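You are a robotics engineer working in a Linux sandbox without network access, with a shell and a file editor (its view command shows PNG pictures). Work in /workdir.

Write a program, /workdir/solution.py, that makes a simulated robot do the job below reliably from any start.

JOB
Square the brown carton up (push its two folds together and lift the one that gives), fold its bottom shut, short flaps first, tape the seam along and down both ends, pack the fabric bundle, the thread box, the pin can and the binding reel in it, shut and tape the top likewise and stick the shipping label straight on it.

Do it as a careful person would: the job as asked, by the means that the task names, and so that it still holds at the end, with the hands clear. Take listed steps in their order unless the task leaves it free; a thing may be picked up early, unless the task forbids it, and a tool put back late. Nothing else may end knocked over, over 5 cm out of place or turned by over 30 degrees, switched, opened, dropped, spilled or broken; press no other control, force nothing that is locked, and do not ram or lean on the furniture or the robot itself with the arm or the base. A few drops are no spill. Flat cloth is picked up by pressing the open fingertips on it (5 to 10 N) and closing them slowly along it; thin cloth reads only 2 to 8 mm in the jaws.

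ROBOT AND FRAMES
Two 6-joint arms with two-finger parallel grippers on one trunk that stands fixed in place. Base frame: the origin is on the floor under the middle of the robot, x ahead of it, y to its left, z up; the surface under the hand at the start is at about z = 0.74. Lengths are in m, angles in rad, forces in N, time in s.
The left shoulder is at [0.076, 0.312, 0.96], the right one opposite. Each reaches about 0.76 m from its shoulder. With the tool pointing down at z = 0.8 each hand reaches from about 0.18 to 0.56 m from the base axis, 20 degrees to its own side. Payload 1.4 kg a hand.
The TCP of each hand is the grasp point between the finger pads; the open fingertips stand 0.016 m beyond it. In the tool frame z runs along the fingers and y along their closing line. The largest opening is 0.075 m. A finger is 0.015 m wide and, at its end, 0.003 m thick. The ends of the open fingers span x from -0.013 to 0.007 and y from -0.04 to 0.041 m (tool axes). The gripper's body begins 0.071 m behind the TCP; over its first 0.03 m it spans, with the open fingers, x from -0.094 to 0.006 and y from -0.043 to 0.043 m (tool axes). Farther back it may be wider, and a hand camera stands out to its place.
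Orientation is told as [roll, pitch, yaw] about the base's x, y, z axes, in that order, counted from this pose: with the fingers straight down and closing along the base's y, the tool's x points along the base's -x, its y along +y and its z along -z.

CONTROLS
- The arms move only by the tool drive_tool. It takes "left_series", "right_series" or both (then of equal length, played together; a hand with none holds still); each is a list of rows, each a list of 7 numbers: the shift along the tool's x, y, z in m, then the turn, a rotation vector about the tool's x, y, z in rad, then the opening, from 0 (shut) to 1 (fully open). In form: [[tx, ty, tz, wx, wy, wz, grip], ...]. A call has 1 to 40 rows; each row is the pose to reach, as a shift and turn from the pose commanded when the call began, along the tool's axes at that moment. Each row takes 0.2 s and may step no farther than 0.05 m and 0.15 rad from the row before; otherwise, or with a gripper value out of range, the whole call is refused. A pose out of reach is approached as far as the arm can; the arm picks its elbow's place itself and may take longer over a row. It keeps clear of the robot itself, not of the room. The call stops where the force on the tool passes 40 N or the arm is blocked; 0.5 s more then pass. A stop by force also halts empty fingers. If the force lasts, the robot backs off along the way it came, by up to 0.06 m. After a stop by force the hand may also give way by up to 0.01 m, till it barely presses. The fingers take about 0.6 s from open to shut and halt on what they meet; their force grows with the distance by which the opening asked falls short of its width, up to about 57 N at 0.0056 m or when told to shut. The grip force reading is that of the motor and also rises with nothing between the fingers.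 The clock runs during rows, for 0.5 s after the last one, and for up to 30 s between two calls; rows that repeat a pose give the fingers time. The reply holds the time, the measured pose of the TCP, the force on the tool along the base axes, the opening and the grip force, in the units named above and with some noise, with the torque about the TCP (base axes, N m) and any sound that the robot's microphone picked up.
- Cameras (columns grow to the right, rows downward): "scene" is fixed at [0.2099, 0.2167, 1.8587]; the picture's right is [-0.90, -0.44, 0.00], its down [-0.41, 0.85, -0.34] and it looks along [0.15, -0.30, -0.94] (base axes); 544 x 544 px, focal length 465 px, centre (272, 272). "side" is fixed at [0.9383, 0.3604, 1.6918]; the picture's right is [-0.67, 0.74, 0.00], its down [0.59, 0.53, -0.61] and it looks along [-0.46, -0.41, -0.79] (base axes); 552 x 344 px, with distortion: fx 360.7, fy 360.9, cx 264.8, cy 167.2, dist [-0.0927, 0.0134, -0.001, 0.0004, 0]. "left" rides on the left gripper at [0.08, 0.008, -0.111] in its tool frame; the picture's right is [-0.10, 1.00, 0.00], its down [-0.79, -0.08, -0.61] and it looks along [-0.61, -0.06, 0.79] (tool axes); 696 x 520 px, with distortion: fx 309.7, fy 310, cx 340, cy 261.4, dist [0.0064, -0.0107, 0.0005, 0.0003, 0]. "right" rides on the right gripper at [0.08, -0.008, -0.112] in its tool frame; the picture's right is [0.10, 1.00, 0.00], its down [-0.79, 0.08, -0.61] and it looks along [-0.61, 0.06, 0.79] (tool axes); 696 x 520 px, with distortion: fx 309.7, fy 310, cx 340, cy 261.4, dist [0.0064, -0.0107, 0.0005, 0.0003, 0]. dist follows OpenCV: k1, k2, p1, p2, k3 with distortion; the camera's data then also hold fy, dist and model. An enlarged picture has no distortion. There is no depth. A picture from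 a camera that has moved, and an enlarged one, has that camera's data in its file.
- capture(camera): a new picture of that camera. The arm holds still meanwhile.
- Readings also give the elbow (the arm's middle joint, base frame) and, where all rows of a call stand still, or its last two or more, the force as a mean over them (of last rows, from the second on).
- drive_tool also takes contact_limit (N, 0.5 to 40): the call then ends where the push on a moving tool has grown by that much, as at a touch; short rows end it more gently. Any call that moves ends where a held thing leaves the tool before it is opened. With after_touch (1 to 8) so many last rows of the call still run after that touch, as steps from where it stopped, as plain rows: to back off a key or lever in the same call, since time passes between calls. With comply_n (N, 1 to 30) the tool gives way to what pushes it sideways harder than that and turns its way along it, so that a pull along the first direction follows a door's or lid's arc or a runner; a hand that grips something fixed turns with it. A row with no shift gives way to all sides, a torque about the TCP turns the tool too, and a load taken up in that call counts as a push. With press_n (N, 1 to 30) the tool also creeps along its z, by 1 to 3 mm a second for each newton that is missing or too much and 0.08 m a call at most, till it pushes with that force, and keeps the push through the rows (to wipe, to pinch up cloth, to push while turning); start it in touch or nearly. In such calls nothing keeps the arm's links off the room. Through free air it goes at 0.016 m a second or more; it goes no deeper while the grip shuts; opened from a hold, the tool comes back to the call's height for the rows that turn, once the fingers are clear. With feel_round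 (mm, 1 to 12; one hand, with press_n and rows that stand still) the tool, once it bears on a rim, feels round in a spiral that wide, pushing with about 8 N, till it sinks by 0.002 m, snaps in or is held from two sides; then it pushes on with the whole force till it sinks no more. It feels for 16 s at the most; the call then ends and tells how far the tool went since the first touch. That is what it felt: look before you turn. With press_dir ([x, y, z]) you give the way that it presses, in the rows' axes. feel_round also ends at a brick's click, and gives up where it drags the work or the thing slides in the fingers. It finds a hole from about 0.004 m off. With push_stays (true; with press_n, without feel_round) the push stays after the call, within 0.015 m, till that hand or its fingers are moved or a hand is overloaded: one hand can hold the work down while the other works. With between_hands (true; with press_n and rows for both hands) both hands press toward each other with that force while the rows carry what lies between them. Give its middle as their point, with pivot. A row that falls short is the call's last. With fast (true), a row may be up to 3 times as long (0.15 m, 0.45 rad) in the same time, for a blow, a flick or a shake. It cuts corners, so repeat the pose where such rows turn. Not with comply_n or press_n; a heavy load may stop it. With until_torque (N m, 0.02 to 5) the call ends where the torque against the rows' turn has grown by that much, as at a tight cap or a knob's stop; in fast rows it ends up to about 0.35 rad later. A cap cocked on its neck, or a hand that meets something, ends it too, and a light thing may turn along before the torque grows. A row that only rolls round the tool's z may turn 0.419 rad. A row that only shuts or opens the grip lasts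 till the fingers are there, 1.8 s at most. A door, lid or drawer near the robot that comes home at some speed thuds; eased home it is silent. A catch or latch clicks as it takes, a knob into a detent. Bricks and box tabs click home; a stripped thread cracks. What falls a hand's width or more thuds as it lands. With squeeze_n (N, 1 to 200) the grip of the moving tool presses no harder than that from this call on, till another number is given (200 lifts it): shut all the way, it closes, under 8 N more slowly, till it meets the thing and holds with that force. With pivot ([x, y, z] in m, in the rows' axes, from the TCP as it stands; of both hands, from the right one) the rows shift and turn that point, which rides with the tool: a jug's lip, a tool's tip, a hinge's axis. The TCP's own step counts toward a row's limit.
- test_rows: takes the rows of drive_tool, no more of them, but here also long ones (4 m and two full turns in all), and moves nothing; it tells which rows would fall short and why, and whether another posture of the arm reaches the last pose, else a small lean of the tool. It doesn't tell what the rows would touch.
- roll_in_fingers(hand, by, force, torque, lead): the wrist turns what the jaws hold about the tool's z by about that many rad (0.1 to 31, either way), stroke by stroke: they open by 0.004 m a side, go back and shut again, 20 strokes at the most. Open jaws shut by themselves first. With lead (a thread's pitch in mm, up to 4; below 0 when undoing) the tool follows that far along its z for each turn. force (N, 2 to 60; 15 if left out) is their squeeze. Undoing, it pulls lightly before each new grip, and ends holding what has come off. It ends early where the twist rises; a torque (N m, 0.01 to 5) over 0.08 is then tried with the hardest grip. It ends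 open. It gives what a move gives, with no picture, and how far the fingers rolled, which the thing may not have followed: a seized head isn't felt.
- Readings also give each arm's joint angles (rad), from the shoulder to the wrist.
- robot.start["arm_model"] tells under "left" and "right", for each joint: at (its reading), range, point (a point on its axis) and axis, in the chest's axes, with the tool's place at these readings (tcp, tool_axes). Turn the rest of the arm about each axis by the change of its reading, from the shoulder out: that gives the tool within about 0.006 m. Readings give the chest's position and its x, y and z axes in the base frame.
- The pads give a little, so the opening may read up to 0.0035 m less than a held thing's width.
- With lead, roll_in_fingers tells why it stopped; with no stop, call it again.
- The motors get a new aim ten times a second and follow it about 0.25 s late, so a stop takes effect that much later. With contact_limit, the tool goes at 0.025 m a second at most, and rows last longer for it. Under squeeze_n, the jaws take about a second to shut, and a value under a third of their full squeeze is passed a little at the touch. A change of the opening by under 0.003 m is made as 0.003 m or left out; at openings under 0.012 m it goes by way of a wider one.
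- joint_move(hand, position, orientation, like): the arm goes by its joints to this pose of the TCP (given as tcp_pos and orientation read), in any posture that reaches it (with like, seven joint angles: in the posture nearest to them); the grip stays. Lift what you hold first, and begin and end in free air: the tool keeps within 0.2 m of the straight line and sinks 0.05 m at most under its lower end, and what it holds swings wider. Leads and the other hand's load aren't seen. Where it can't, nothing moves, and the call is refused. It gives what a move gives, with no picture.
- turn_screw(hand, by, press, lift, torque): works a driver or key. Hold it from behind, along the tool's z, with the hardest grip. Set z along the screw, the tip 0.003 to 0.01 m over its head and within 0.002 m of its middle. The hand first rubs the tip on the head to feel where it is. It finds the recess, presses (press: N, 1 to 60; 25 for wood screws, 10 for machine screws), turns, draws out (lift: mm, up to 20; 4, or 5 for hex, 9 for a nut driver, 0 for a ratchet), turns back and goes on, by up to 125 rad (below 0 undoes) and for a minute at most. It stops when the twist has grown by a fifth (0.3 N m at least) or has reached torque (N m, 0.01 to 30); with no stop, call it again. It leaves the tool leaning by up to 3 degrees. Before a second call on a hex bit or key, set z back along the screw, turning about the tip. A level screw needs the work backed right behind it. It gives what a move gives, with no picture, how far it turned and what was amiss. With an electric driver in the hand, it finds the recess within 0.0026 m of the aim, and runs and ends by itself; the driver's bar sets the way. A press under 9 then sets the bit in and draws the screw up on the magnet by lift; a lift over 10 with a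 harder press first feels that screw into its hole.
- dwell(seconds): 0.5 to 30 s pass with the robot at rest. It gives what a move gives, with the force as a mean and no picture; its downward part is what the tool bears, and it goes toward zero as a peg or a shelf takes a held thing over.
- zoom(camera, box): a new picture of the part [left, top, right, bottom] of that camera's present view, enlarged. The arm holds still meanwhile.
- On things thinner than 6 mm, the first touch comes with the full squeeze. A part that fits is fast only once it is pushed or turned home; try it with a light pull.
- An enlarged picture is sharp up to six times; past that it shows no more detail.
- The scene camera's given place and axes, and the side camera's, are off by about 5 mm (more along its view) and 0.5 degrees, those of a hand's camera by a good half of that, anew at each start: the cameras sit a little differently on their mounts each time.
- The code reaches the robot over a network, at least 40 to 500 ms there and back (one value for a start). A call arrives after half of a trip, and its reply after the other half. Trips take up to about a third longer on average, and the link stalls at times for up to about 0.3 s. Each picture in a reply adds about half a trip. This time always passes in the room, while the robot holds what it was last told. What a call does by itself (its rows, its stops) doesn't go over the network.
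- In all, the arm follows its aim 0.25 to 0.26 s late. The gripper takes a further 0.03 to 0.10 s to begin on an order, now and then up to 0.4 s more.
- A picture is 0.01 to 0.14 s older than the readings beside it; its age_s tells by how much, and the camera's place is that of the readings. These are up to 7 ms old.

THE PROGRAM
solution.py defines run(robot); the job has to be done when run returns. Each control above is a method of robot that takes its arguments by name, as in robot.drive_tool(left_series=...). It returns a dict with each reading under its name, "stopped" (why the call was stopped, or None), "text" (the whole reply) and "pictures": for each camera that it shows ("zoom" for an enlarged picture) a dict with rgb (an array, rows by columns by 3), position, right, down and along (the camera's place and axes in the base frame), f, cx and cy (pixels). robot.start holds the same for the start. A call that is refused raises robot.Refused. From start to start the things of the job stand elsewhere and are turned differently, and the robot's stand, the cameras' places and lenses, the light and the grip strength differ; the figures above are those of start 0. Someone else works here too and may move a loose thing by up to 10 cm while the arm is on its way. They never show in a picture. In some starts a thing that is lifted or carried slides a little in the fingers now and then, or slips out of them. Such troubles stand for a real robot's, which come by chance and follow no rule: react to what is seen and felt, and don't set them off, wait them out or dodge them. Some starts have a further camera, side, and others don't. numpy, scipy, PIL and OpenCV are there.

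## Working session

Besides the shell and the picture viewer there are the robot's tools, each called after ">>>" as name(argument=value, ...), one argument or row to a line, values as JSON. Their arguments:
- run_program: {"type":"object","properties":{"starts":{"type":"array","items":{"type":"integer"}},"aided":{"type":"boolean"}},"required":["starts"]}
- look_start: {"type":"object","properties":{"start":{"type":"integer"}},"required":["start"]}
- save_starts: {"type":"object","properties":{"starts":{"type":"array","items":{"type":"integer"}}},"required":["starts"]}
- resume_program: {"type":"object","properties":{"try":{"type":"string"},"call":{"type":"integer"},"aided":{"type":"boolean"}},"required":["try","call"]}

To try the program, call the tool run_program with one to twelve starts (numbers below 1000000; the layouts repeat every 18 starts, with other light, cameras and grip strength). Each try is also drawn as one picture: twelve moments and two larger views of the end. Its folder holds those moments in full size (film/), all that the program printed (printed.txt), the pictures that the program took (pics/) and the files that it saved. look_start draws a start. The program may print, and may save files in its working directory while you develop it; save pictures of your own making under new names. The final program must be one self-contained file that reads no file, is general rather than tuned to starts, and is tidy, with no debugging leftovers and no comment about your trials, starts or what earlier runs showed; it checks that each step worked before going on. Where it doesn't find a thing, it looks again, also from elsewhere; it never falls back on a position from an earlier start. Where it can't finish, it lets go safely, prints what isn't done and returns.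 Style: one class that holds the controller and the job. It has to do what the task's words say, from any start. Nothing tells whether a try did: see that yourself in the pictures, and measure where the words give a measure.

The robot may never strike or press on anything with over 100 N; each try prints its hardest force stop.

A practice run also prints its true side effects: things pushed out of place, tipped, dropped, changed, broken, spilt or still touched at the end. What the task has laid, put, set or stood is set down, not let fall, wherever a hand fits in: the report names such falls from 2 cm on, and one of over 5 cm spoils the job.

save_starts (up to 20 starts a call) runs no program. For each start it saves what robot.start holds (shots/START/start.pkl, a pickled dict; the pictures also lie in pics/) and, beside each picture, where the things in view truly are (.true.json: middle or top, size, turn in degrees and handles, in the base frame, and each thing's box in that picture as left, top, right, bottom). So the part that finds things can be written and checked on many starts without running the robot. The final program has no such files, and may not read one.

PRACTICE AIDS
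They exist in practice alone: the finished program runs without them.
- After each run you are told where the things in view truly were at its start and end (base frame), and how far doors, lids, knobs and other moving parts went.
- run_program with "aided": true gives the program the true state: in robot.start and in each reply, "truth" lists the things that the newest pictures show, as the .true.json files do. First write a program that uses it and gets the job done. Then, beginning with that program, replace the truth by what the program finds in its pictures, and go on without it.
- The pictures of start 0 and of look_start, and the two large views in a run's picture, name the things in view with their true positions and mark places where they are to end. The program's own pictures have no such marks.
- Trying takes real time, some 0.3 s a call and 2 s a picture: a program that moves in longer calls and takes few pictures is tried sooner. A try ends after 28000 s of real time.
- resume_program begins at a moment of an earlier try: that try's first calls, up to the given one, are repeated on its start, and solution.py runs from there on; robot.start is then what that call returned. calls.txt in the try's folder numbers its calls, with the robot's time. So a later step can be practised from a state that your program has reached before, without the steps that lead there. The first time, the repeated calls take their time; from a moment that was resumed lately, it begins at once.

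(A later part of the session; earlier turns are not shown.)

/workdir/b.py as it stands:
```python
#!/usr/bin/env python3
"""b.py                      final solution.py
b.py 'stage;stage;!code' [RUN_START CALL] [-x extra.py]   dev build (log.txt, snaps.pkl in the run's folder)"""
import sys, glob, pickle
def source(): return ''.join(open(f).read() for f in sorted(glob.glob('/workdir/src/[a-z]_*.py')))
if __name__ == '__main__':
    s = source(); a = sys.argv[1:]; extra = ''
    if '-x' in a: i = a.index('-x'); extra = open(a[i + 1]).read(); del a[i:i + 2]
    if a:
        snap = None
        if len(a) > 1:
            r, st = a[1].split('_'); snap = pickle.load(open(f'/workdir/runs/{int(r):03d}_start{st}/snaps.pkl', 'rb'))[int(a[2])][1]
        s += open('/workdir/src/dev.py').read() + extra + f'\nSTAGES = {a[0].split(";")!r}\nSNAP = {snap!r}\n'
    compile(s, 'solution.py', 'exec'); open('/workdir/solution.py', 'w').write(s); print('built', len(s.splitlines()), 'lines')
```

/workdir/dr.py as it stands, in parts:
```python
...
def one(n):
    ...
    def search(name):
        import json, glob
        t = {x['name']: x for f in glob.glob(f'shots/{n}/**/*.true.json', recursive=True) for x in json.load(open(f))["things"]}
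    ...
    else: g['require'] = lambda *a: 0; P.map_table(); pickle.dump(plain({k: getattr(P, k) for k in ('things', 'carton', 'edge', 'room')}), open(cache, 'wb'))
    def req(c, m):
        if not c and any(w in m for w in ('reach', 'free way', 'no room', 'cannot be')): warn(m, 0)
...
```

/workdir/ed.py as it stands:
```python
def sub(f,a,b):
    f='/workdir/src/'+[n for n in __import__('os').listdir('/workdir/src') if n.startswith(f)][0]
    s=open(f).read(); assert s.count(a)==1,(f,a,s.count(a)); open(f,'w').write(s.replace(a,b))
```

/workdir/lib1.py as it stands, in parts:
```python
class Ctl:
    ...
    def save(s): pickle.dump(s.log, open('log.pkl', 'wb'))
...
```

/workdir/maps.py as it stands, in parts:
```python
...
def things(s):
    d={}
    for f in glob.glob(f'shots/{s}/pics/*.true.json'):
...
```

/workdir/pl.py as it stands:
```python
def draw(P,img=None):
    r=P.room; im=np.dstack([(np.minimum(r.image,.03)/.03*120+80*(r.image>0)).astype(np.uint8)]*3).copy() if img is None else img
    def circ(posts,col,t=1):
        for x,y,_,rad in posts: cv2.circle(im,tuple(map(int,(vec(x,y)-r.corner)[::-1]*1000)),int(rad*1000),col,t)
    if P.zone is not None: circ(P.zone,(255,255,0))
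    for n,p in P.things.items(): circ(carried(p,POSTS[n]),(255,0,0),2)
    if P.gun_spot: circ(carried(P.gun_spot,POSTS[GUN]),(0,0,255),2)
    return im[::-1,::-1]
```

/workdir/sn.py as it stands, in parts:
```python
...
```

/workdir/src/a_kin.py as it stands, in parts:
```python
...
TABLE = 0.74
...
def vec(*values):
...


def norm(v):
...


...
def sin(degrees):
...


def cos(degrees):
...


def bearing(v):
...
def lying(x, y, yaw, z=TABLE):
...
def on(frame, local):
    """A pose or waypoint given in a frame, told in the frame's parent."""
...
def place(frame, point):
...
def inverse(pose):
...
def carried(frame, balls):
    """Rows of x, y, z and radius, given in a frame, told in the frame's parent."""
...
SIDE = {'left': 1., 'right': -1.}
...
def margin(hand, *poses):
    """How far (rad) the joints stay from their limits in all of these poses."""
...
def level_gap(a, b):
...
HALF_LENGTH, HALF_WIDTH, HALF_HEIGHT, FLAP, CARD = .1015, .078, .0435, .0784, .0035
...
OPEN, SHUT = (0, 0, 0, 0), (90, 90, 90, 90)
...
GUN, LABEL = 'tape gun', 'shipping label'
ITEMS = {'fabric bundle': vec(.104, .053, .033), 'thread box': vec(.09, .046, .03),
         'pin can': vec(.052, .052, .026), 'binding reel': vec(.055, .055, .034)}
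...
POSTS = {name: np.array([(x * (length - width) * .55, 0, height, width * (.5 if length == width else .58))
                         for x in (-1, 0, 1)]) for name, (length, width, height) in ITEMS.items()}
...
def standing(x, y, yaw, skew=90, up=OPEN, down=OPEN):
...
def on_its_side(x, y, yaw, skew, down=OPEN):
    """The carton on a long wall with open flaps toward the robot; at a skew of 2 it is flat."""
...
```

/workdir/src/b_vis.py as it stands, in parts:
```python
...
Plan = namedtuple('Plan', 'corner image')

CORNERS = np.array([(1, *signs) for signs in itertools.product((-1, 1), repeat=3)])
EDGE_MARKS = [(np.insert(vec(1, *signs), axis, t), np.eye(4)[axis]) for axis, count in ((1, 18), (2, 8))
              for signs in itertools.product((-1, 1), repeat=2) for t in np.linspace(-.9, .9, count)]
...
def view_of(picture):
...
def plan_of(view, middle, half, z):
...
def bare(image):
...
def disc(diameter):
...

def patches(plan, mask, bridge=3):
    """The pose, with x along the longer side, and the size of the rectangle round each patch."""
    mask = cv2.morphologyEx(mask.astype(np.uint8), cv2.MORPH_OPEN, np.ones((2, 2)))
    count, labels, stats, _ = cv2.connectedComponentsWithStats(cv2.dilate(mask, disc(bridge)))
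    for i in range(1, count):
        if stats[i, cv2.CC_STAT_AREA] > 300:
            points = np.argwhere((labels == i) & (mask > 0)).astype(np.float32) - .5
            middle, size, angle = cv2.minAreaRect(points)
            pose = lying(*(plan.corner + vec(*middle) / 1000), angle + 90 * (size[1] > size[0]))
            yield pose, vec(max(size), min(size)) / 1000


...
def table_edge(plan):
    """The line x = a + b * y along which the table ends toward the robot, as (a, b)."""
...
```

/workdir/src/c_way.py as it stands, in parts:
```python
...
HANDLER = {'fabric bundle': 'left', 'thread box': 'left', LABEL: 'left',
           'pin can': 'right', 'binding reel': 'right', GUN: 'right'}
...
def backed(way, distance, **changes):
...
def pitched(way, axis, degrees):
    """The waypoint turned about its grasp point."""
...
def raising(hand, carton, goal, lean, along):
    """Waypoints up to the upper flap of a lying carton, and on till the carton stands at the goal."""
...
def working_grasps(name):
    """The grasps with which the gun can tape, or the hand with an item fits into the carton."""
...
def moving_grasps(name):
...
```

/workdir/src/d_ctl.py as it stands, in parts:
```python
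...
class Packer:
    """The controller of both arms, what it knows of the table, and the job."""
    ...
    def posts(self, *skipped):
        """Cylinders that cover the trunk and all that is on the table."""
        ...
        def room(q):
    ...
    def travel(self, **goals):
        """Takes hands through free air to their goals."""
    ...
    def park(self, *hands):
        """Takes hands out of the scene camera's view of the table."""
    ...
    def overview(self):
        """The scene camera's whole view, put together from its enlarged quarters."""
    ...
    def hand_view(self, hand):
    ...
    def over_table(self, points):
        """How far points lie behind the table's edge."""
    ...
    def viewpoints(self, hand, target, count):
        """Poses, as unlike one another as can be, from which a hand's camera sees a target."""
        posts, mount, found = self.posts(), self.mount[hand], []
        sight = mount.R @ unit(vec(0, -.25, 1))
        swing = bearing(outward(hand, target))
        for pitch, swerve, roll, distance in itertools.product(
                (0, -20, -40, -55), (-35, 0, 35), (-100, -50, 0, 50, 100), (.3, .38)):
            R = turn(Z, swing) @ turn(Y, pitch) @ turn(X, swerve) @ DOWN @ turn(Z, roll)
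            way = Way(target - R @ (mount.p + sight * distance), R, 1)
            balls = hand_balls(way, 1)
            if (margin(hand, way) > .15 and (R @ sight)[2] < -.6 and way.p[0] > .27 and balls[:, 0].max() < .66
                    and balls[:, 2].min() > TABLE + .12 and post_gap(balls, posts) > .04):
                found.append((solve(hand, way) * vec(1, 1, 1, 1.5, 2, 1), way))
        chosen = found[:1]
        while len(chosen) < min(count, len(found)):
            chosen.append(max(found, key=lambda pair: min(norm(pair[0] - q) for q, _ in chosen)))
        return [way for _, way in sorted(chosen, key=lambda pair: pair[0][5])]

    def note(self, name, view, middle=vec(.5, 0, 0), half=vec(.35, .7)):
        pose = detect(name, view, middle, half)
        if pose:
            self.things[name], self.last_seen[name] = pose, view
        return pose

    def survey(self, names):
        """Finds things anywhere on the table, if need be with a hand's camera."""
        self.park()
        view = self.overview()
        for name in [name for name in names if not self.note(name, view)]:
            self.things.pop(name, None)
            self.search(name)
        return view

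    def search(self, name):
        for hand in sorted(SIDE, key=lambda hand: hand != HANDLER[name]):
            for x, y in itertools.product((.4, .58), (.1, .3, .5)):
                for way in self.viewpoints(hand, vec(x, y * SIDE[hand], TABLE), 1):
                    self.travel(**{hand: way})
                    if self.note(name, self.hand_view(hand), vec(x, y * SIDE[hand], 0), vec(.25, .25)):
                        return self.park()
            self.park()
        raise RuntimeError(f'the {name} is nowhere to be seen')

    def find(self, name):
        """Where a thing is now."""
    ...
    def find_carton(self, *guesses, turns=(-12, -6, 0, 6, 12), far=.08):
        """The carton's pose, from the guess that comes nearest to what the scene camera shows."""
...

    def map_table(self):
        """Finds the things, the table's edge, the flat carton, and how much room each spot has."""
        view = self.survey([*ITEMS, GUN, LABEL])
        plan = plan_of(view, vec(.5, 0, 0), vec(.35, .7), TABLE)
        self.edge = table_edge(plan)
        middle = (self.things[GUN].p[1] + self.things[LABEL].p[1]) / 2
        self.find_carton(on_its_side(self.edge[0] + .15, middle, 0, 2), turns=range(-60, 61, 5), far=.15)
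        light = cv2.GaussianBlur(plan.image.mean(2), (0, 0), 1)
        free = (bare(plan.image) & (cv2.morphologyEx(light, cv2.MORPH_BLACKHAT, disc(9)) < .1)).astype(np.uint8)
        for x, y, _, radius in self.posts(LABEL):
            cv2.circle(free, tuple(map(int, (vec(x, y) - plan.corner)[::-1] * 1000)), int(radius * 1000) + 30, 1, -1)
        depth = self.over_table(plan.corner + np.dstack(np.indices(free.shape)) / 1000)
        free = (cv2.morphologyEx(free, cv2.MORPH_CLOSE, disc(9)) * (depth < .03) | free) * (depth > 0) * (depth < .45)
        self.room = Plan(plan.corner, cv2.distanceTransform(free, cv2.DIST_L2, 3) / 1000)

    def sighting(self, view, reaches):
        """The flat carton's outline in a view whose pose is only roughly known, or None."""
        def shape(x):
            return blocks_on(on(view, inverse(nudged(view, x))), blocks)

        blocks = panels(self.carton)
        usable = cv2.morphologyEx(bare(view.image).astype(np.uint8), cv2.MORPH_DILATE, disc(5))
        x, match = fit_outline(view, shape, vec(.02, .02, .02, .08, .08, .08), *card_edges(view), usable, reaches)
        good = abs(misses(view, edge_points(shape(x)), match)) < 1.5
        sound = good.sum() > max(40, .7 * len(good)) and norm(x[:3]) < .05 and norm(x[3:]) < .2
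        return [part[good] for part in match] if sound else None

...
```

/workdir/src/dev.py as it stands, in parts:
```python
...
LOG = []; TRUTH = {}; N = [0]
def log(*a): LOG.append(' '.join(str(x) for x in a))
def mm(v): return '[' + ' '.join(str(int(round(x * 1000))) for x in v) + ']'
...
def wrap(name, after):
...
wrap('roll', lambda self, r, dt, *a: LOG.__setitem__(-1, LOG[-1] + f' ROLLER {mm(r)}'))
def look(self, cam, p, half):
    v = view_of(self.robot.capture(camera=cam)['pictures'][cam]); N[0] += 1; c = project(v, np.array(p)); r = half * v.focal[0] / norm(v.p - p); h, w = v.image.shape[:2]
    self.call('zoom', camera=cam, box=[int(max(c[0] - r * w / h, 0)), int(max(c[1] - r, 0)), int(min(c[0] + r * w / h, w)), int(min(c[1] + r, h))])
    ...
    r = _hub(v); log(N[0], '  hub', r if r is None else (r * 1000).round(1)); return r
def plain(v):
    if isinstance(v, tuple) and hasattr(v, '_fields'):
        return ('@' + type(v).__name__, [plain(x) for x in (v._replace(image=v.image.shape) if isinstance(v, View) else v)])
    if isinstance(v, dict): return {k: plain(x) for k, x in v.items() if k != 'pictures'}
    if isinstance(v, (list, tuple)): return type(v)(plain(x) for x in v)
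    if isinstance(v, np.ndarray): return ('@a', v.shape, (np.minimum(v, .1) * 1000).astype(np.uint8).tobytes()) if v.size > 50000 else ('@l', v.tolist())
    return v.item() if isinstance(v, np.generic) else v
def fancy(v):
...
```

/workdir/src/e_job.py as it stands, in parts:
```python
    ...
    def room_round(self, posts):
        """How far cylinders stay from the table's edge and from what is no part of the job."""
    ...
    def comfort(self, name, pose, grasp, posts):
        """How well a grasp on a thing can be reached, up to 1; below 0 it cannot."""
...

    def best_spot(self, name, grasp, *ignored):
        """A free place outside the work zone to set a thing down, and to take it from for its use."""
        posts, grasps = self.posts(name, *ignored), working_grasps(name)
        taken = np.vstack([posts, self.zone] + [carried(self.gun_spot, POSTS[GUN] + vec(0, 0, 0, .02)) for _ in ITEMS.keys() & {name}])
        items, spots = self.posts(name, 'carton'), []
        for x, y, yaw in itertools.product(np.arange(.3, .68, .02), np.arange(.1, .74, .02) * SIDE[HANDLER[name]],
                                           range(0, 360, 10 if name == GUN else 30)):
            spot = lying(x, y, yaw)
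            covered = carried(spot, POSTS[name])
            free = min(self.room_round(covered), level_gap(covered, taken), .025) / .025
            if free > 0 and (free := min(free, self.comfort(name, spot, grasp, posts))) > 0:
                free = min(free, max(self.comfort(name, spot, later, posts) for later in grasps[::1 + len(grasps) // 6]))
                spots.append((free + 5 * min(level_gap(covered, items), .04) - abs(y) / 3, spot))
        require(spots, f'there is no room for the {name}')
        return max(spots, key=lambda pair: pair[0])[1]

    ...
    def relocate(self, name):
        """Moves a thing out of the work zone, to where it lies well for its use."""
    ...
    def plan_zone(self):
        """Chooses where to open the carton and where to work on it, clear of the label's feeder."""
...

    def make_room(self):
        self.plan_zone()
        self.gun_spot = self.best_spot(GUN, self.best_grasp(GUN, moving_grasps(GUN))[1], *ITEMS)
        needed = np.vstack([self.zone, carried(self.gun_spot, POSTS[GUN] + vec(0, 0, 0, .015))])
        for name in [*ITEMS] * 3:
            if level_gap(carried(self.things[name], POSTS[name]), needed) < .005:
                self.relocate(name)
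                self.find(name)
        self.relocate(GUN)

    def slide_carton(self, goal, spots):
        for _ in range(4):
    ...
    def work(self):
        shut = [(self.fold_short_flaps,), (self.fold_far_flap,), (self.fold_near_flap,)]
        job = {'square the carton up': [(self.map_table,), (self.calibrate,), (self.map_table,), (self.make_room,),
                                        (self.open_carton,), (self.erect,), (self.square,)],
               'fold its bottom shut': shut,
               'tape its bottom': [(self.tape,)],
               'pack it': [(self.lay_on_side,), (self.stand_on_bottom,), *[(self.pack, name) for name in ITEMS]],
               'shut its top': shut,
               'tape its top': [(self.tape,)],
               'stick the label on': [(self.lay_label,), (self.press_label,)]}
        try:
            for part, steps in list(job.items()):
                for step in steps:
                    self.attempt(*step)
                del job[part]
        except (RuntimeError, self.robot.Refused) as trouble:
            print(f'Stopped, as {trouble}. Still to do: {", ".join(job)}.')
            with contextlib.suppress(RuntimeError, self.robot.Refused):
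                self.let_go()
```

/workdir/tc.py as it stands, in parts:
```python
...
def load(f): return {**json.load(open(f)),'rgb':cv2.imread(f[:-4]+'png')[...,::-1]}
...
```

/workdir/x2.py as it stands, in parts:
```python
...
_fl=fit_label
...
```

View /workdir/v/a.png

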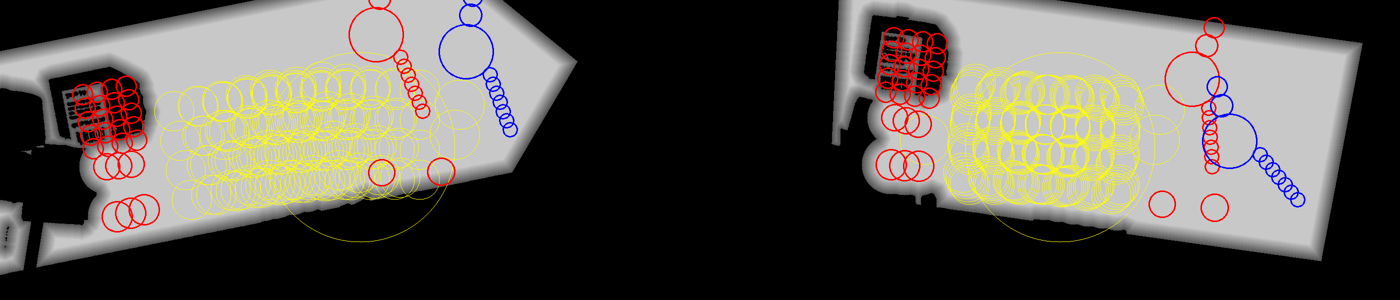

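```bash
cd /workdir && export OMP_NUM_THREADS=1; python3 dr.py '!job(self,"make_room",1,"lay_on_side")' 7 | cut -c1-100;  python3 - <<'E'
exec(open('sn.py').read()); exec(open('pl.py').read())
P=Packer.__new__(Packer); P.__dict__.update(fancy(pickle.load(open(f'/tmp/map7.pkl','rb')))); P.gun_spot=None
P.plan_zone(); posts=P.posts(GUN,*ITEMS); print({k:(mm(v.p[:2]),round(bearing(v.R[:,0]))) for k,v in P.things.items()})
for g in moving_grasps(GUN):
  R=[]
  for x,y,yaw in itertools.product(np.arange(.3,.72,.02),np.arange(-.5,-.1,.02),range(-30,150,10)):
    s=lying(x,y,yaw); c=carried(s,POSTS[GUN]); a,b=P.room_round(c),level_gap(c,P.zone)
    if min(a,b)>-.02: R.append((round(min(a/.025,b/.025,c1:=P.comfort(GUN,s,g,posts),c2:=P.comfort(GUN,s,working_grasps(GUN)[0],posts)),2),round(x,2),round(y,2),yaw,round(a,3),round(b,3),round(c1,2),round(c2,2)))
  print(P.comfort(GUN,P.things[GUN],g,posts),[tuple(map(float,r)) for r in sorted(R)[::-1][:3]])
ims=[]
for n in (7,16):
    st=pickle.load(open(f'shots/{n}/start.pkl','rb')); v=view_of(st['pictures'].get('side',st['pictures']['scene']))
    ims.append((np.clip(plan_of(v,vec(.55,0,0),vec(.3,.7),TABLE).image*.8,0,1)*255).astype(np.uint8)[::-1,::-1])
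Image.fromarray(np.hstack(ims)).resize((1400,300)).save('v/a.png')
E
```

```text
  ZONE flat [480 10] bench [455 -20] edge [ 0.338 -0.2  ]
  SPOT tape gun [600 -280] 20 3s
  SPOT pin can [580 -380] -30 0s
  SPOT binding reel [440 -280] 0 0s
  SPOT binding reel [440 -280] 0 0s
  SPOT binding reel [440 -280] 0 0s
  SPOT tape gun [600 -280] 20 3s
  SPOT tape gun [600 -280] 20 3s
  SPOT tape gun [600 -280] 20 3s
  SPOT tape gun [600 -280] 20 3s
  SPOT tape gun [600 -280] 20 3s
7: 537s fetch/pick the tape gun cannot be grasped where it lies 0.000; pick/travel a pose is out of 
{'fabric bundle': ('[324 439]', 105), 'pin can': ('[404 -64]', 180), 'binding reel': ('[406 -183]', 0), 'tape gun': ('[636 -101]', 22), 'shipping label': ('[500 478]', 11), 'thread box': ('[419 462]', -84)}
-inf [(-0.56, 0.6, -0.34, 50.0, -0.014, -0.01, 1.0, 0.21), (-0.56, 0.6, -0.36, 60.0, -0.014, -0.006, 0.93, 1.0), (-0.56, 0.6, -0.36, 50.0, -0.014, 0.003, 1.0, 0.47)]
1 [(-0.56, 0.62, -0.32, 60.0, -0.014, -0.013, 1.0, 1.0), (-0.56, 0.62, -0.34, 60.0, -0.014, -0.004, 0.74, 1.0), (-0.56, 0.62, -0.34, 50.0, -0.014, 0.007, 1.0, 0.14)]
1 [(0.07, 0.64, -0.3, 60.0, 0.011, 0.002, 1.0, 0.51), (0.04, 0.64, -0.28, 60.0, 0.028, 0.001, 1.0, 0.6), (-0.08, 0.64, -0.26, 60.0, 0.045, -0.002, 1.0, 0.35)]
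-inf [(-0.56, 0.58, -0.36, 50.0, -0.014, -0.01, 0.13, 0.56), (-0.56, 0.56, -0.38, 80.0, -0.014, -0.012, 1.0, 1.0), (-0.56, 0.56, -0.38, 70.0, -0.014, -0.009, 1.0, 1.0)]
```

View /workdir/v/a.png

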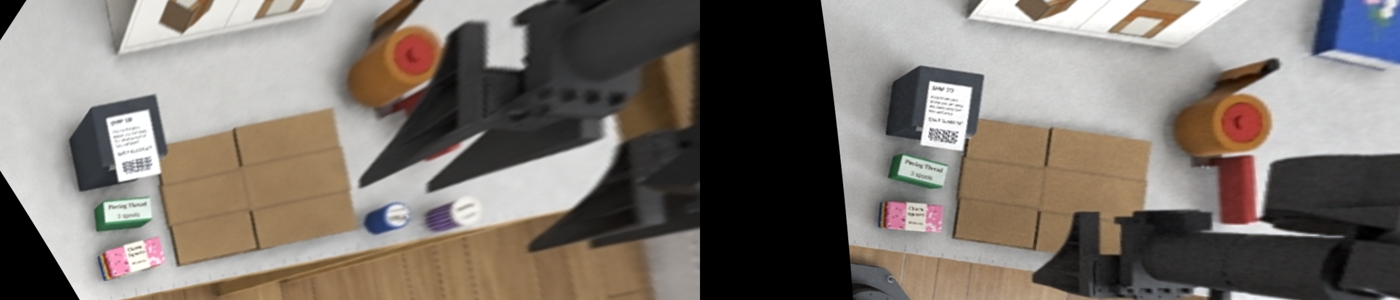

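```bash
cd /workdir && export OMP_NUM_THREADS=1; python3 - <<'E'
from ed import sub
s=open('src/d_ctl.py').read()
a=s.index("    def map_table(self):"); b=s.index("    def sighting(")
s=s[:a]+'''    def map_table(self):
        """Finds the things, the table's edge and the flat carton."""
        view = self.survey([*ITEMS, GUN, LABEL])
        self.edge = table_edge(plan_of(view, *WORKTOP, TABLE))
        middle = (self.things[GUN].p[1] + self.things[LABEL].p[1]) / 2
        self.find_carton(on_its_side(self.edge[0] + .15, middle, 0, 2), turns=range(-60, 61, 5), far=.15)

    def map_room(self):
        """Notes how much bare table lies round each spot; the hands' cameras show the table's ends."""
        plan = plan_of(self.overview(), *WORKTOP, TABLE)
        free = clear(plan.image)
        points = plan.corner + np.dstack(np.indices(free.shape)) / 1000
        ends = {hand: vec(.5, .5 * SIDE[hand], TABLE) for hand in SIDE}
        self.travel(**{hand: self.viewpoints(hand, end, 1)[0] for hand, end in ends.items()})
        for hand, end in ends.items():
            free |= clear(plan_of(self.hand_view(hand), *WORKTOP, TABLE).image) & (norm(points - end[:2]) < .25)
        self.park()
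        free, depth = free.astype(np.uint8), self.over_table(points)
        for x, y, _, radius in self.posts(LABEL):
            cv2.circle(free, tuple(map(int, (vec(x, y) - plan.corner)[::-1] * 1000)), int(radius * 1000) + 30, 1, -1)
        free = (cv2.morphologyEx(free, cv2.MORPH_CLOSE, disc(9)) * (depth < .03) | free) * (depth > 0) * (depth < .45)
        self.room = Plan(plan.corner, cv2.distanceTransform(free, cv2.DIST_L2, 3) / 1000)

'''+s[b:]
open('src/d_ctl.py','w').write(s)
sub('d',"def note(self, name, view, middle=vec(.5, 0, 0), half=vec(.35, .7)):","def note(self, name, view, middle, half):")
sub('d','''        for name in [name for name in names if not self.note(name, view)]:
            self.things.pop(name, None)
            self.search(name)
''','''        for name in [name for name in names if not self.note(name, view, *WORKTOP)]:
            self.search(name)
''')
sub('d','''        for hand in sorted(SIDE, key=lambda hand: hand != HANDLER[name]):
            for x, y in itertools.product((.4, .58), (.1, .3, .5)):
                for way in self.viewpoints(hand, vec(x, y * SIDE[hand], TABLE), 1):
                    self.travel(**{hand: way})
                    if self.note(name, self.hand_view(hand), vec(x, y * SIDE[hand], 0), vec(.25, .25)):
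                        return self.park()
''','''        """Looks for a thing with the hands' cameras, first where it last was."""
        for hand in sorted(SIDE, key=lambda hand: hand != HANDLER[name]):
            targets = [self.things[name].p] if name in self.things else []
            for target in targets + [vec(x, y * SIDE[hand], TABLE) for y in (.5, .3, .1) for x in (.42, .58)]:
                for way in self.viewpoints(hand, target, 1):
                    self.travel(**{hand: way})
                    if self.note(name, self.hand_view(hand), target, vec(.28, .28)):
                        return self.park()
''')
sub('d',"        chosen = found[:1]\n","        chosen = sorted(found, key=lambda pair: -place(pair[1], mount.p)[2])[:1]\n")
sub('d','''"""Poses, as unlike one another as can be, from which a hand's camera sees a target."""''','''"""Poses from which a hand's camera sees a target: the highest, and others as unlike as can be."""''')
sub('b','''def patches(plan''','''def clear(image):
    """Where a plan's image shows bare table, with no print or edge."""
    light = cv2.GaussianBlur(image.mean(2), (0, 0), 1)
    return bare(image) & (cv2.morphologyEx(light, cv2.MORPH_BLACKHAT, disc(9)) < .1)


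def patches(plan''')
sub('b',"\nCORNERS = ","WORKTOP = vec(.5, 0, 0), vec(.35, .75)  # the middle and the half size of what is looked at\n\nCORNERS = ")
sub('e',"(self.map_table,), (self.make_room,),\n                                        (self.open_carton,),","(self.map_table,), (self.map_room,),\n                                        (self.make_room,), (self.open_carton,),")
sub('e','''                spots.append((free + 5 * min(level_gap(covered, items), .04) - abs(y) / 3, spot))
''','''                if free > 0:
                    spots.append((free + 5 * min(level_gap(covered, items), .04) - abs(y) / 3, spot))
''')
sub('e','''        taken = np.vstack([posts, self.zone] + [carried(self.gun_spot, POSTS[GUN] + vec(0, 0, 0, .02)) for _ in ITEMS.keys() & {name}])
''','''        taken = np.vstack([posts, self.zone if name == GUN else self.kept_free()])
''')
sub('e','''    def best_spot(self''','''    def kept_free(self):
        return np.vstack([self.zone, carried(self.gun_spot, POSTS[GUN] + vec(0, 0, 0, .015))])

    def best_spot(self''')
sub('e','''        needed = np.vstack([self.zone, carried(self.gun_spot, POSTS[GUN] + vec(0, 0, 0, .015))])
        for name in [*ITEMS] * 3:
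            if level_gap(carried(self.things[name], POSTS[name]), needed) < .005:
                self.relocate(name)
                self.find(name)
        self.relocate(GUN)
''','''        for name in [*ITEMS] * 3:
            if level_gap(carried(self.things[name], POSTS[name]), self.kept_free()) < -.005:
                self.relocate(name)
                self.find(name)
        self.relocate(GUN)
        self.gun_spot = self.things[GUN]
''')
sub('e','''    def make_room(self):
''','''    def make_room(self):
        self.survey([*ITEMS, GUN])
''')
s=open('dr.py').read()
s=s.replace("    def req(c, m):","""    pts = vec(.15, -.75) + np.dstack(np.indices((700, 1500))) / 1000; dep = P.over_table(pts)
    P.room = Plan(vec(.15, -.75), cv2.distanceTransform(((dep > 0) & (dep < .43) & (abs(pts[..., 1]) < .55)).astype(np.uint8), cv2.DIST_L2, 3) / 1000); P.survey = lambda *a: 0
    def req(c, m):""")
open('dr.py','w').write(s)
sub('dev',"def look(self","""def after_room(self, r, dt):
    from PIL import Image
    Image.fromarray((np.minimum(self.room.image, .03) / .03 * 150 + 100 * (self.room.image > 0)).astype(np.uint8)[::-2, ::-2]).save('room.png')
wrap('map_room', after_room)
def look(self""")
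sub('dev',"def plain(v):","""_fl = fit_label
def fit_label(v, g, *a):
    r = _fl(v, g, *a); t = TRUTH.get(LABEL)
    if traceback.extract_stack()[-2].name != 'detect_label': log(N[0], '  labelfit', r and (mm(r.p), mm(on(inverse(g), r).p), round(float(bearing(on(inverse(g), r).R[:, 0])), 1)), t and f"true {mm(t['centre'])} y{t['yaw']} z{mm(t['foot_top_z'])}")
    return r
def plain(v):""")
E
Q=-q python3 dr.py '!job(self,"make_room")' 0 7 9 15 16 3| cut -c1-420
```

```text
0: 989s end_tape/roll arms 0.017; fetch/pick feeder left 0.010
7: 990s end_tape/roll arms 0.018
9: 1003s open_carton/push margin left j6 0.005; end_tape/roll arms 0.017
15: 1020s relocate/pick feeder left 0.011; pick/grip feeder left 0.011; stand_up/travel margin right j3 0.015; erect/stand_up margin right j4 -0.077; erect/stand_up a pose is out of reach of the right hand 0.000; end_tape/roll arms 0.016
16: 979s end_tape/roll arms 0.018
3: 1030s stand_up/travel trunk right 0.006; end_tape/roll arms 0.016
```

```bash
cd /workdir && export OMP_NUM_THREADS=1; python3 - <<'E'
exec(open('sn.py').read())
for n in (15,3,0,2):
    P=Packer.__new__(Packer); P.__dict__.update(fancy(pickle.load(open(f'/tmp/map{n}.pkl','rb')))); P.plan_zone(); print(n,LOG[-1])
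    for sk in (26,38):
      c=on_its_side(*P.flat_spot.p[:2],0,sk); goal=standing(.42,P.bench.p[1],0,sk)
      for h in SIDE:
        best=max((([round(float(margin(h,w)),2) for w in raising(h,c,goal,lean,al)],lean,round(float(al),3)) for lean in (33,22,45) for al in (-.06*cos(sk),0,-.06)),key=lambda t:min(t[0])); print('  ',sk,h,best)
E
```

```text
15   ZONE flat [460 -90] bench [455 -90] edge [0.296 0.22 ]
   26 left ([0.12, 0.26, 0.63, 1.11, 0.68, 0.12, 0.31, 0.48], 45, -0.06)
   26 right ([-0.09, -0.02, 0.29, 0.93, 0.44, 0.04, 0.13, -0.01], 22, -0.06)
   38 left ([0.53, 0.57, 0.94, 1.14, -0.1, -0.1, -0.1, -0.1], 33, -0.047)
   38 right ([0.01, 0.13, 0.3, 0.92, 0.39, -0.02, 0.08, -0.08], 22, -0.047)
3   ZONE flat [430 -40] bench [455 -70] edge [0.323 0.26 ]
   26 left ([-0.08, 0.08, 0.5, 1.1, 0.75, 0.28, 0.42, 0.49], 45, -0.054)
   26 right ([0.16, 0.14, 0.37, 0.97, 0.43, 0.02, 0.12, -0.01], 22, -0.054)
   38 left ([0.02, 0.14, 0.5, 1.07, 0.7, 0.2, 0.36, 0.43], 45, -0.06)
   38 right ([0.05, 0.09, 0.32, 0.92, 0.53, 0.15, 0.24, 0.12], 33, -0.06)
0   ZONE flat [440 -40] bench [455 -50] edge [0.284 0.14 ]
   26 left ([-0.06, 0.1, 0.51, 1.08, 0.81, 0.43, 0.54, 0.5], 45, -0.054)
   26 right ([0.17, 0.15, 0.39, 1.0, 0.42, -0.01, 0.1, -0.04], 22, -0.054)
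   38 left ([0.08, 0.19, 0.57, 1.06, 0.73, 0.27, 0.41, 0.44], 45, -0.047)
   38 right ([0.06, 0.1, 0.34, 0.95, 0.53, 0.15, 0.24, 0.12], 33, -0.06)
2   ZONE flat [480 -20] bench [455 -20] edge [0.377 0.08 ]
   26 left ([0.12, 0.26, 0.63, 1.1, 0.73, 0.24, 0.39, 0.49], 45, 0.0)
   26 right ([-0.01, 0.07, 0.37, 0.96, 0.43, 0.03, 0.12, -0.01], 22, 0.0)
   38 left ([0.07, 0.2, 0.59, 1.03, 0.76, 0.42, 0.51, 0.43], 45, -0.047)
   38 right ([0.12, 0.19, 0.46, 0.98, 0.53, 0.13, 0.23, 0.12], 33, -0.047)
```

```bash
cd /workdir && export OMP_NUM_THREADS=1; python3 - <<'E'
from ed import sub
sub('c',"(94, 0, .03), (94, 0, .012))]","(upright, 0, .025))]")
sub('c',"    height, width = end.p[2] - TABLE, 2 * HALF_WIDTH * sin(carton.skew)\n","    height, width, upright = end.p[2] - TABLE, 2 * HALF_WIDTH * sin(carton.skew), 94 if goal.down == SHUT else 91\n")
sub('c',"Z * .05), *swing, backed(end, .065)]","Z * .05), *swing,\n            pitched(end, Y, upright - 90), backed(pitched(end, Y, -3), .065)]")
E
sed -n '/^def side_look/,/^def e2/p' x1.py | grep -v "^def e2\|close_up" > x3.py; cat >> x3.py <<'E'
_roll=Packer.roll
def roll(self,*pts):
    if self.carton.down==SHUT and len(pts)==1 and abs(pts[0][3])>5 and pts[0][2] in (0,55):
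        p=pts[0]
        for z in np.linspace(-.05 if p[2]==0 else -.012,p[1],7)[1:-1]: _roll(self,(p[0],z,*p[2:]))
    return _roll(self,*pts)
Packer.roll=roll
E
python3 b.py '!job(self);!e1(self)' -x x3.py
```

```text
built 1888 lines
```

>>> run_program(
  starts=[2,7,9,15],
  aided=true,
)

```text
start 2: the program ran to its end; ended at 199 s after 123 calls; force stops 0; side effects: none; picture: runs/077_start2/film.png
truly, at the start (base frame, m): brown carton middle [0.49, 0.083, 0.742], turned -75.0 degrees; fabric bundle middle [0.476, 0.303, 0.756], turned 105.0 degrees; brown carton inside top [0.454, 0.073, 0.821], turned -75.0 degrees; thread box middle [0.567, 0.275, 0.755], turned -106.0 degrees; pin can middle [0.441, -0.234, 0.753], turned -104.0 degrees; binding reel middle [0.41, -0.359, 0.757], turned -60.0 degrees; shipping label middle [0.65, 0.255, 0.815], turned -96.0 degrees; brown carton back bottom flap middle [0.451, -0.09, 0.751], turned to 0.0 degrees (shut 90.0, open 0.0); brown carton right bottom flap middle [0.461, -0.111, 0.744], turned to -0.0 degrees (shut 90.0, open 0.0); brown carton front bottom flap middle [0.41, 0.061, 0.742], turned to 0.0 degrees (shut 90.0, open 0.0); brown carton left bottom flap middle [0.408, 0.085, 0.748], turned to 0.0 degrees (shut 90.0, open 0.0); brown carton back wall middle [0.532, -0.068, 0.751], turned to 178.0 degrees (shut 90.0, open 0.0); brown carton left wall middle [0.484, 0.106, 0.748], turned to 2.0 degrees (shut 90.0, open 0.0); brown carton back top flap middle [0.612, -0.046, 0.751], turned to 0.0 degrees (shut 90.0, open 0.0); brown carton front top flap middle [0.571, 0.105, 0.742], turned to 0.0 degrees (shut 90.0, open 0.0); brown carton left top flap middle [0.561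, 0.127, 0.748], turned to 0.0 degrees (shut 90.0, open 0.0)
truly, at the end (base frame, m): brown carton middle [0.49, 0.083, 0.742], turned -75.0 degrees; fabric bundle middle [0.493, 0.39, 0.756], turned 104.0 degrees; brown carton inside top [0.454, 0.073, 0.821], turned -75.0 degrees; thread box middle [0.567, 0.275, 0.755], turned -106.0 degrees; pin can middle [0.6, -0.389, 0.753], turned 46.0 degrees; binding reel middle [0.41, -0.359, 0.757], turned -60.0 degrees; shipping label middle [0.65, 0.255, 0.815], turned -96.0 degrees
truly, parts that move: brown carton back bottom flap turns from 90 (shut) to 0 (open) degrees: 0 at the start, 0 to 0 on the way, 0 at the end; brown carton right bottom flap turns from 90 (shut) to 0 (open) degrees: -0 at the start, -0 to -0 on the way, -0 at the end; brown carton front bottom flap turns from 90 (shut) to 0 (open) degrees: 0 at the start, 0 to 0 on the way, 0 at the end; brown carton left bottom flap turns from 90 (shut) to 0 (open) degrees: 0 at the start, 0 to 0 on the way, 0 at the end; brown carton back wall turns from 90 (shut) to 0 (open) degrees: 178 at the start, 178 to 178 on the way, 178 at the end; brown carton left wall turns from 90 (shut) to 0 (open) degrees: 2 at the start, 2 to 2 on the way, 2 at the end; brown carton back top flap turns from 90 (shut) to 0 (open) degrees: 0 at the start, 0 to 0 on the way, 0 at the end; brown carton front top flap turns from 90 (shut) to 0 (open) degrees: 0 at the start, 0 to 0 on the way, 0 at the end
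make_room 66 the jaws have missed the fabric bundle
make_room 90 a pose is out of reach of the right hand
make_room 101 a pose is out of reach of the right hand
make_room 112 a pose is out of reach of the right hand
Stopped, as a pose is out of reach of the right hand. Still to do: square the carton up, fold its bottom shut, tape its bottom, pack it, shut its top, tape its top, stick the label on.

start 7: the program ran to its end; ended at 691 s after 322 calls; force stops 0; side effects: none; picture: runs/077_start7/film.png
truly, at the start (base frame, m): brown carton middle [0.461, 0.269, 0.742], turned -78.0 degrees; fabric bundle middle [0.33, 0.446, 0.756], turned -74.0 degrees; brown carton inside top [0.425, 0.262, 0.821], turned -78.0 degrees; thread box middle [0.419, 0.462, 0.755], turned -84.0 degrees; pin can middle [0.412, -0.06, 0.753], turned 99.0 degrees; binding reel middle [0.416, -0.18, 0.757], turned -67.0 degrees; shipping label middle [0.507, 0.485, 0.815], turned -78.0 degrees; brown carton back bottom flap middle [0.411, 0.1, 0.751], turned to 0.0 degrees (shut 90.0, open 0.0); brown carton right bottom flap middle [0.419, 0.077, 0.744], turned to -0.0 degrees (shut 90.0, open 0.0); brown carton left bottom flap middle [0.379, 0.276, 0.748], turned to 0.0 degrees (shut 90.0, open 0.0); brown carton front bottom flap middle [0.38, 0.252, 0.742], turned to 0.0 degrees (shut 90.0, open 0.0); brown carton left wall middle [0.457, 0.292, 0.748], turned to 2.0 degrees (shut 90.0, open 0.0); brown carton back wall middle [0.493, 0.116, 0.751], turned to 178.0 degrees (shut 90.0, open 0.0); brown carton left top flap middle [0.535, 0.308, 0.748], turned to 0.0 degrees (shut 90.0, open 0.0); label feeder middle [0.533, 0.49, 0.777], turned -78.0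 degrees; brown carton front top flap middle [0.543, 0.286, 0.742], turned to 0.0 degrees (shut 90.0, open 0.0)
truly, at the end (base frame, m): brown carton middle [0.427, 0.01, 0.862], turned -65.0 degrees; fabric bundle middle [0.33, 0.446, 0.756], turned -74.0 degrees; brown carton inside top [0.499, 0.044, 0.9], turned -65.0 degrees; thread box middle [0.419, 0.462, 0.755], turned -84.0 degrees; pin can middle [0.472, -0.299, 0.753], turned -81.0 degrees; binding reel middle [0.497, -0.417, 0.757], turned -37.0 degrees; shipping label middle [0.507, 0.485, 0.815], turned -78.0 degrees; label feeder middle [0.533, 0.49, 0.777], turned -78.0 degrees
truly, parts that move: brown carton back bottom flap turns from 90 (shut) to 0 (open) degrees: 0 at the start, -7.9 to 90.3 on the way, 90.3 at the end; brown carton right bottom flap turns from 90 (shut) to 0 (open) degrees: -0 at the start, -1 to 144.7 on the way, 90 at the end; brown carton left bottom flap turns from 90 (shut) to 0 (open) degrees: 0 at the start, -0.6 to 146.6 on the way, 90 at the end; brown carton front bottom flap turns from 90 (shut) to 0 (open) degrees: 0 at the start, -2.1 to 90.3 on the way, 90.3 at the end; brown carton left wall turns from 90 (shut) to 0 (open) degrees: 2 at the start, 2 to 135 on the way, 90 at the end; brown carton back wall turns from 90 (shut) to 0 (open) degrees: 178 at the start, 45 to 178 on the way, 90 at the end; brown carton left top flap turns from 90 (shut) to 0 (open) degrees: 0 at the start, -1.2 to 0.1 on the way, -0.2 at the end; brown carton front top flap turns from 90 (shut) to 0 (open) degrees: 0 at the start, -2.9 to 3 on the way, 0.4 at the end
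make_room 100 a move was stopped: stopped in row 6 (right hand): the held thing left the tool; the commanded pose is now the measured one
tape 208 the long flaps do not lie level
tape 241 a pose is out of reach of the left hand
tape 273 a pose is out of reach of the left hand
tape 305 a pose is out of reach of the left hand
Stopped, as a pose is out of reach of the left hand. Still to do: tape its bottom, pack it, shut its top, tape its top, stick the label on.

start 9: the program ran to its end; ended at 639 s after 289 calls; force stops 1, the hardest at 44 N; side effects: none; picture: runs/077_start9/film.png
truly, at the start (base frame, m): brown carton middle [0.456, 0.074, 0.742], turned -90.0 degrees; fabric bundle middle [0.356, 0.354, 0.756], turned -99.0 degrees; brown carton inside top [0.418, 0.074, 0.821], turned -90.0 degrees; thread box middle [0.44, 0.332, 0.755], turned 73.0 degrees; pin can middle [0.331, -0.262, 0.753], turned -1.0 degrees; binding reel middle [0.333, -0.344, 0.757], turned -143.0 degrees; shipping label middle [0.543, 0.277, 0.815], turned -90.0 degrees; brown carton back bottom flap middle [0.374, -0.082, 0.751], turned to 0.0 degrees (shut 90.0, open 0.0); brown carton back wall middle [0.457, -0.082, 0.751], turned to 178.0 degrees (shut 90.0, open 0.0); brown carton front bottom flap middle [0.373, 0.074, 0.742], turned to 0.0 degrees (shut 90.0, open 0.0); brown carton left bottom flap middle [0.376, 0.097, 0.748], turned to 0.0 degrees (shut 90.0, open 0.0); brown carton back top flap middle [0.541, -0.081, 0.751], turned to 0.0 degrees (shut 90.0, open 0.0); brown carton left wall middle [0.456, 0.098, 0.748], turned to 2.0 degrees (shut 90.0, open 0.0); brown carton front top flap middle [0.539, 0.075, 0.742], turned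 to 0.0 degrees (shut 90.0, open 0.0); brown carton left top flap middle [0.535, 0.098, 0.748], turned to 0.0 degrees (shut 90.0, open 0.0); red tape gun middle [0.588, -0.299, 0.769], turned 10.0 degrees
truly, at the end (base frame, m): brown carton middle [0.25, -0.029, 0.862], turned -48.0 degrees; fabric bundle middle [0.356, 0.354, 0.756], turned -99.0 degrees; brown carton inside top [0.31, 0.024, 0.9], turned -48.0 degrees; thread box middle [0.44, 0.332, 0.755], turned 73.0 degrees; pin can middle [0.49, -0.596, 0.753], turned -31.0 degrees; binding reel middle [0.333, -0.344, 0.757], turned -143.0 degrees; shipping label middle [0.543, 0.277, 0.815], turned -90.0 degrees; red tape gun middle [0.432, -0.504, 0.769], turned 50.0 degrees
truly, parts that move: brown carton back bottom flap turns from 90 (shut) to 0 (open) degrees: 0 at the start, -7.4 to 66.5 on the way, 28.8 at the end; brown carton back wall turns from 90 (shut) to 0 (open) degrees: 178 at the start, 45 to 178 on the way, 91.7 at the end; brown carton front bottom flap turns from 90 (shut) to 0 (open) degrees: 0 at the start, -2.5 to 80.5 on the way, 40.5 at the end; brown carton left bottom flap turns from 90 (shut) to 0 (open) degrees: 0 at the start, 0 to 145.4 on the way, 88 at the end; brown carton back top flap turns from 90 (shut) to 0 (open) degrees: 0 at the start, -0.3 to 3.4 on the way, 0.8 at the end; brown carton left wall turns from 90 (shut) to 0 (open) degrees: 2 at the start, 2 to 135 on the way, 88.3 at the end; brown carton front top flap turns from 90 (shut) to 0 (open) degrees: 0 at the start, -2.7 to 9.6 on the way, 0.7 at the end; brown carton left top flap turns from 90 (shut) to 0 (open) degrees: 0 at the start, -1.3 to 2.7 on the way, 1.2 at the end
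open_carton 97 the fingers are not on the folds
tape 192 a move was stopped: stopped in row 4 (left hand): the force on the tool passed its limit at 44 N (the readings are from after the stop); the commanded
tape 225 the long flaps do not lie level
tape 246 the roller is not on the carton's end
tape 272 the roller is not on the seam
Stopped, as the roller is not on the seam. Still to do: tape its bottom, pack it, shut its top, tape its top, stick the label on.

start 15: the program ran to its end; ended at 353 s after 171 calls; force stops 0; side effects: none; picture: runs/077_start15/film.png
truly, at the start (base frame, m): brown carton middle [0.459, -0.006, 0.742], turned -102.0 degrees; fabric bundle middle [0.628, 0.018, 0.756], turned 80.0 degrees; brown carton inside top [0.422, 0.002, 0.821], turned -102.0 degrees; thread box middle [0.497, 0.188, 0.755], turned -108.0 degrees; pin can middle [0.3, -0.307, 0.753], turned -102.0 degrees; binding reel middle [0.244, -0.455, 0.757], turned 177.0 degrees; shipping label middle [0.587, 0.174, 0.815], turned -102.0 degrees; brown carton back bottom flap middle [0.345, -0.141, 0.751], turned to 0.0 degrees (shut 90.0, open 0.0); brown carton back wall middle [0.427, -0.158, 0.751], turned to 178.0 degrees (shut 90.0, open 0.0); brown carton back top flap middle [0.508, -0.175, 0.751], turned to 0.0 degrees (shut 90.0, open 0.0); brown carton front bottom flap middle [0.378, 0.012, 0.742], turned to 0.0 degrees (shut 90.0, open 0.0); brown carton left bottom flap middle [0.386, 0.034, 0.748], turned to 0.0 degrees (shut 90.0, open 0.0); brown carton left wall middle [0.464, 0.018, 0.748], turned to 2.0 degrees (shut 90.0, open 0.0); brown carton front top flap middle [0.541, -0.023, 0.742], turned to 0.0 degrees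 (shut 90.0, open 0.0); red tape gun middle [0.508, -0.398, 0.769], turned -2.0 degrees; brown carton left top flap middle [0.542, 0.001, 0.748], turned to 0.0 degrees (shut 90.0, open 0.0)
truly, at the end (base frame, m): brown carton middle [0.567, -0.093, 0.742], turned -107.0 degrees; fabric bundle middle [0.569, 0.335, 0.756], turned 120.0 degrees; brown carton inside top [0.531, -0.082, 0.821], turned -107.0 degrees; thread box middle [0.465, 0.251, 0.755], turned -100.0 degrees; pin can middle [0.302, -0.31, 0.753], turned -106.0 degrees; binding reel middle [0.244, -0.455, 0.757], turned 177.0 degrees; shipping label middle [0.587, 0.174, 0.815], turned -102.0 degrees; red tape gun middle [0.335, -0.509, 0.769], turned -110.0 degrees
truly, parts that move: brown carton back bottom flap turns from 90 (shut) to 0 (open) degrees: 0 at the start, -31.4 to 48.2 on the way, -3.4 at the end; brown carton back wall turns from 90 (shut) to 0 (open) degrees: 178 at the start, 45 to 178 on the way, 92.4 at the end; brown carton back top flap turns from 90 (shut) to 0 (open) degrees: 0 at the start, -0.3 to 1.1 on the way, 1.1 at the end; brown carton front bottom flap turns from 90 (shut) to 0 (open) degrees: 0 at the start, -2.8 to 1.2 on the way, 0.8 at the end; brown carton left bottom flap turns from 90 (shut) to 0 (open) degrees: 0 at the start, 0 to 144.2 on the way, 73.2 at the end; brown carton left wall turns from 90 (shut) to 0 (open) degrees: 2 at the start, 2 to 135 on the way, 87.6 at the end; brown carton front top flap turns from 90 (shut) to 0 (open) degrees: 0 at the start, -3.4 to 1.7 on the way, 1.1 at the end; brown carton left top flap turns from 90 (shut) to 0 (open) degrees: 0 at the start, -1.2 to 1.8 on the way, -0.2 at the end
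fold_near_flap 157 a pose is out of reach of the left hand
fold_near_flap 159 a pose is out of reach of the left hand
fold_near_flap 161 a pose is out of reach of the left hand
fold_near_flap 163 a pose is out of reach of the left hand
Stopped, as a pose is out of reach of the left hand. Still to do: fold its bottom shut, tape its bottom, pack it, shut its top, tape its top, stick the label on.
```

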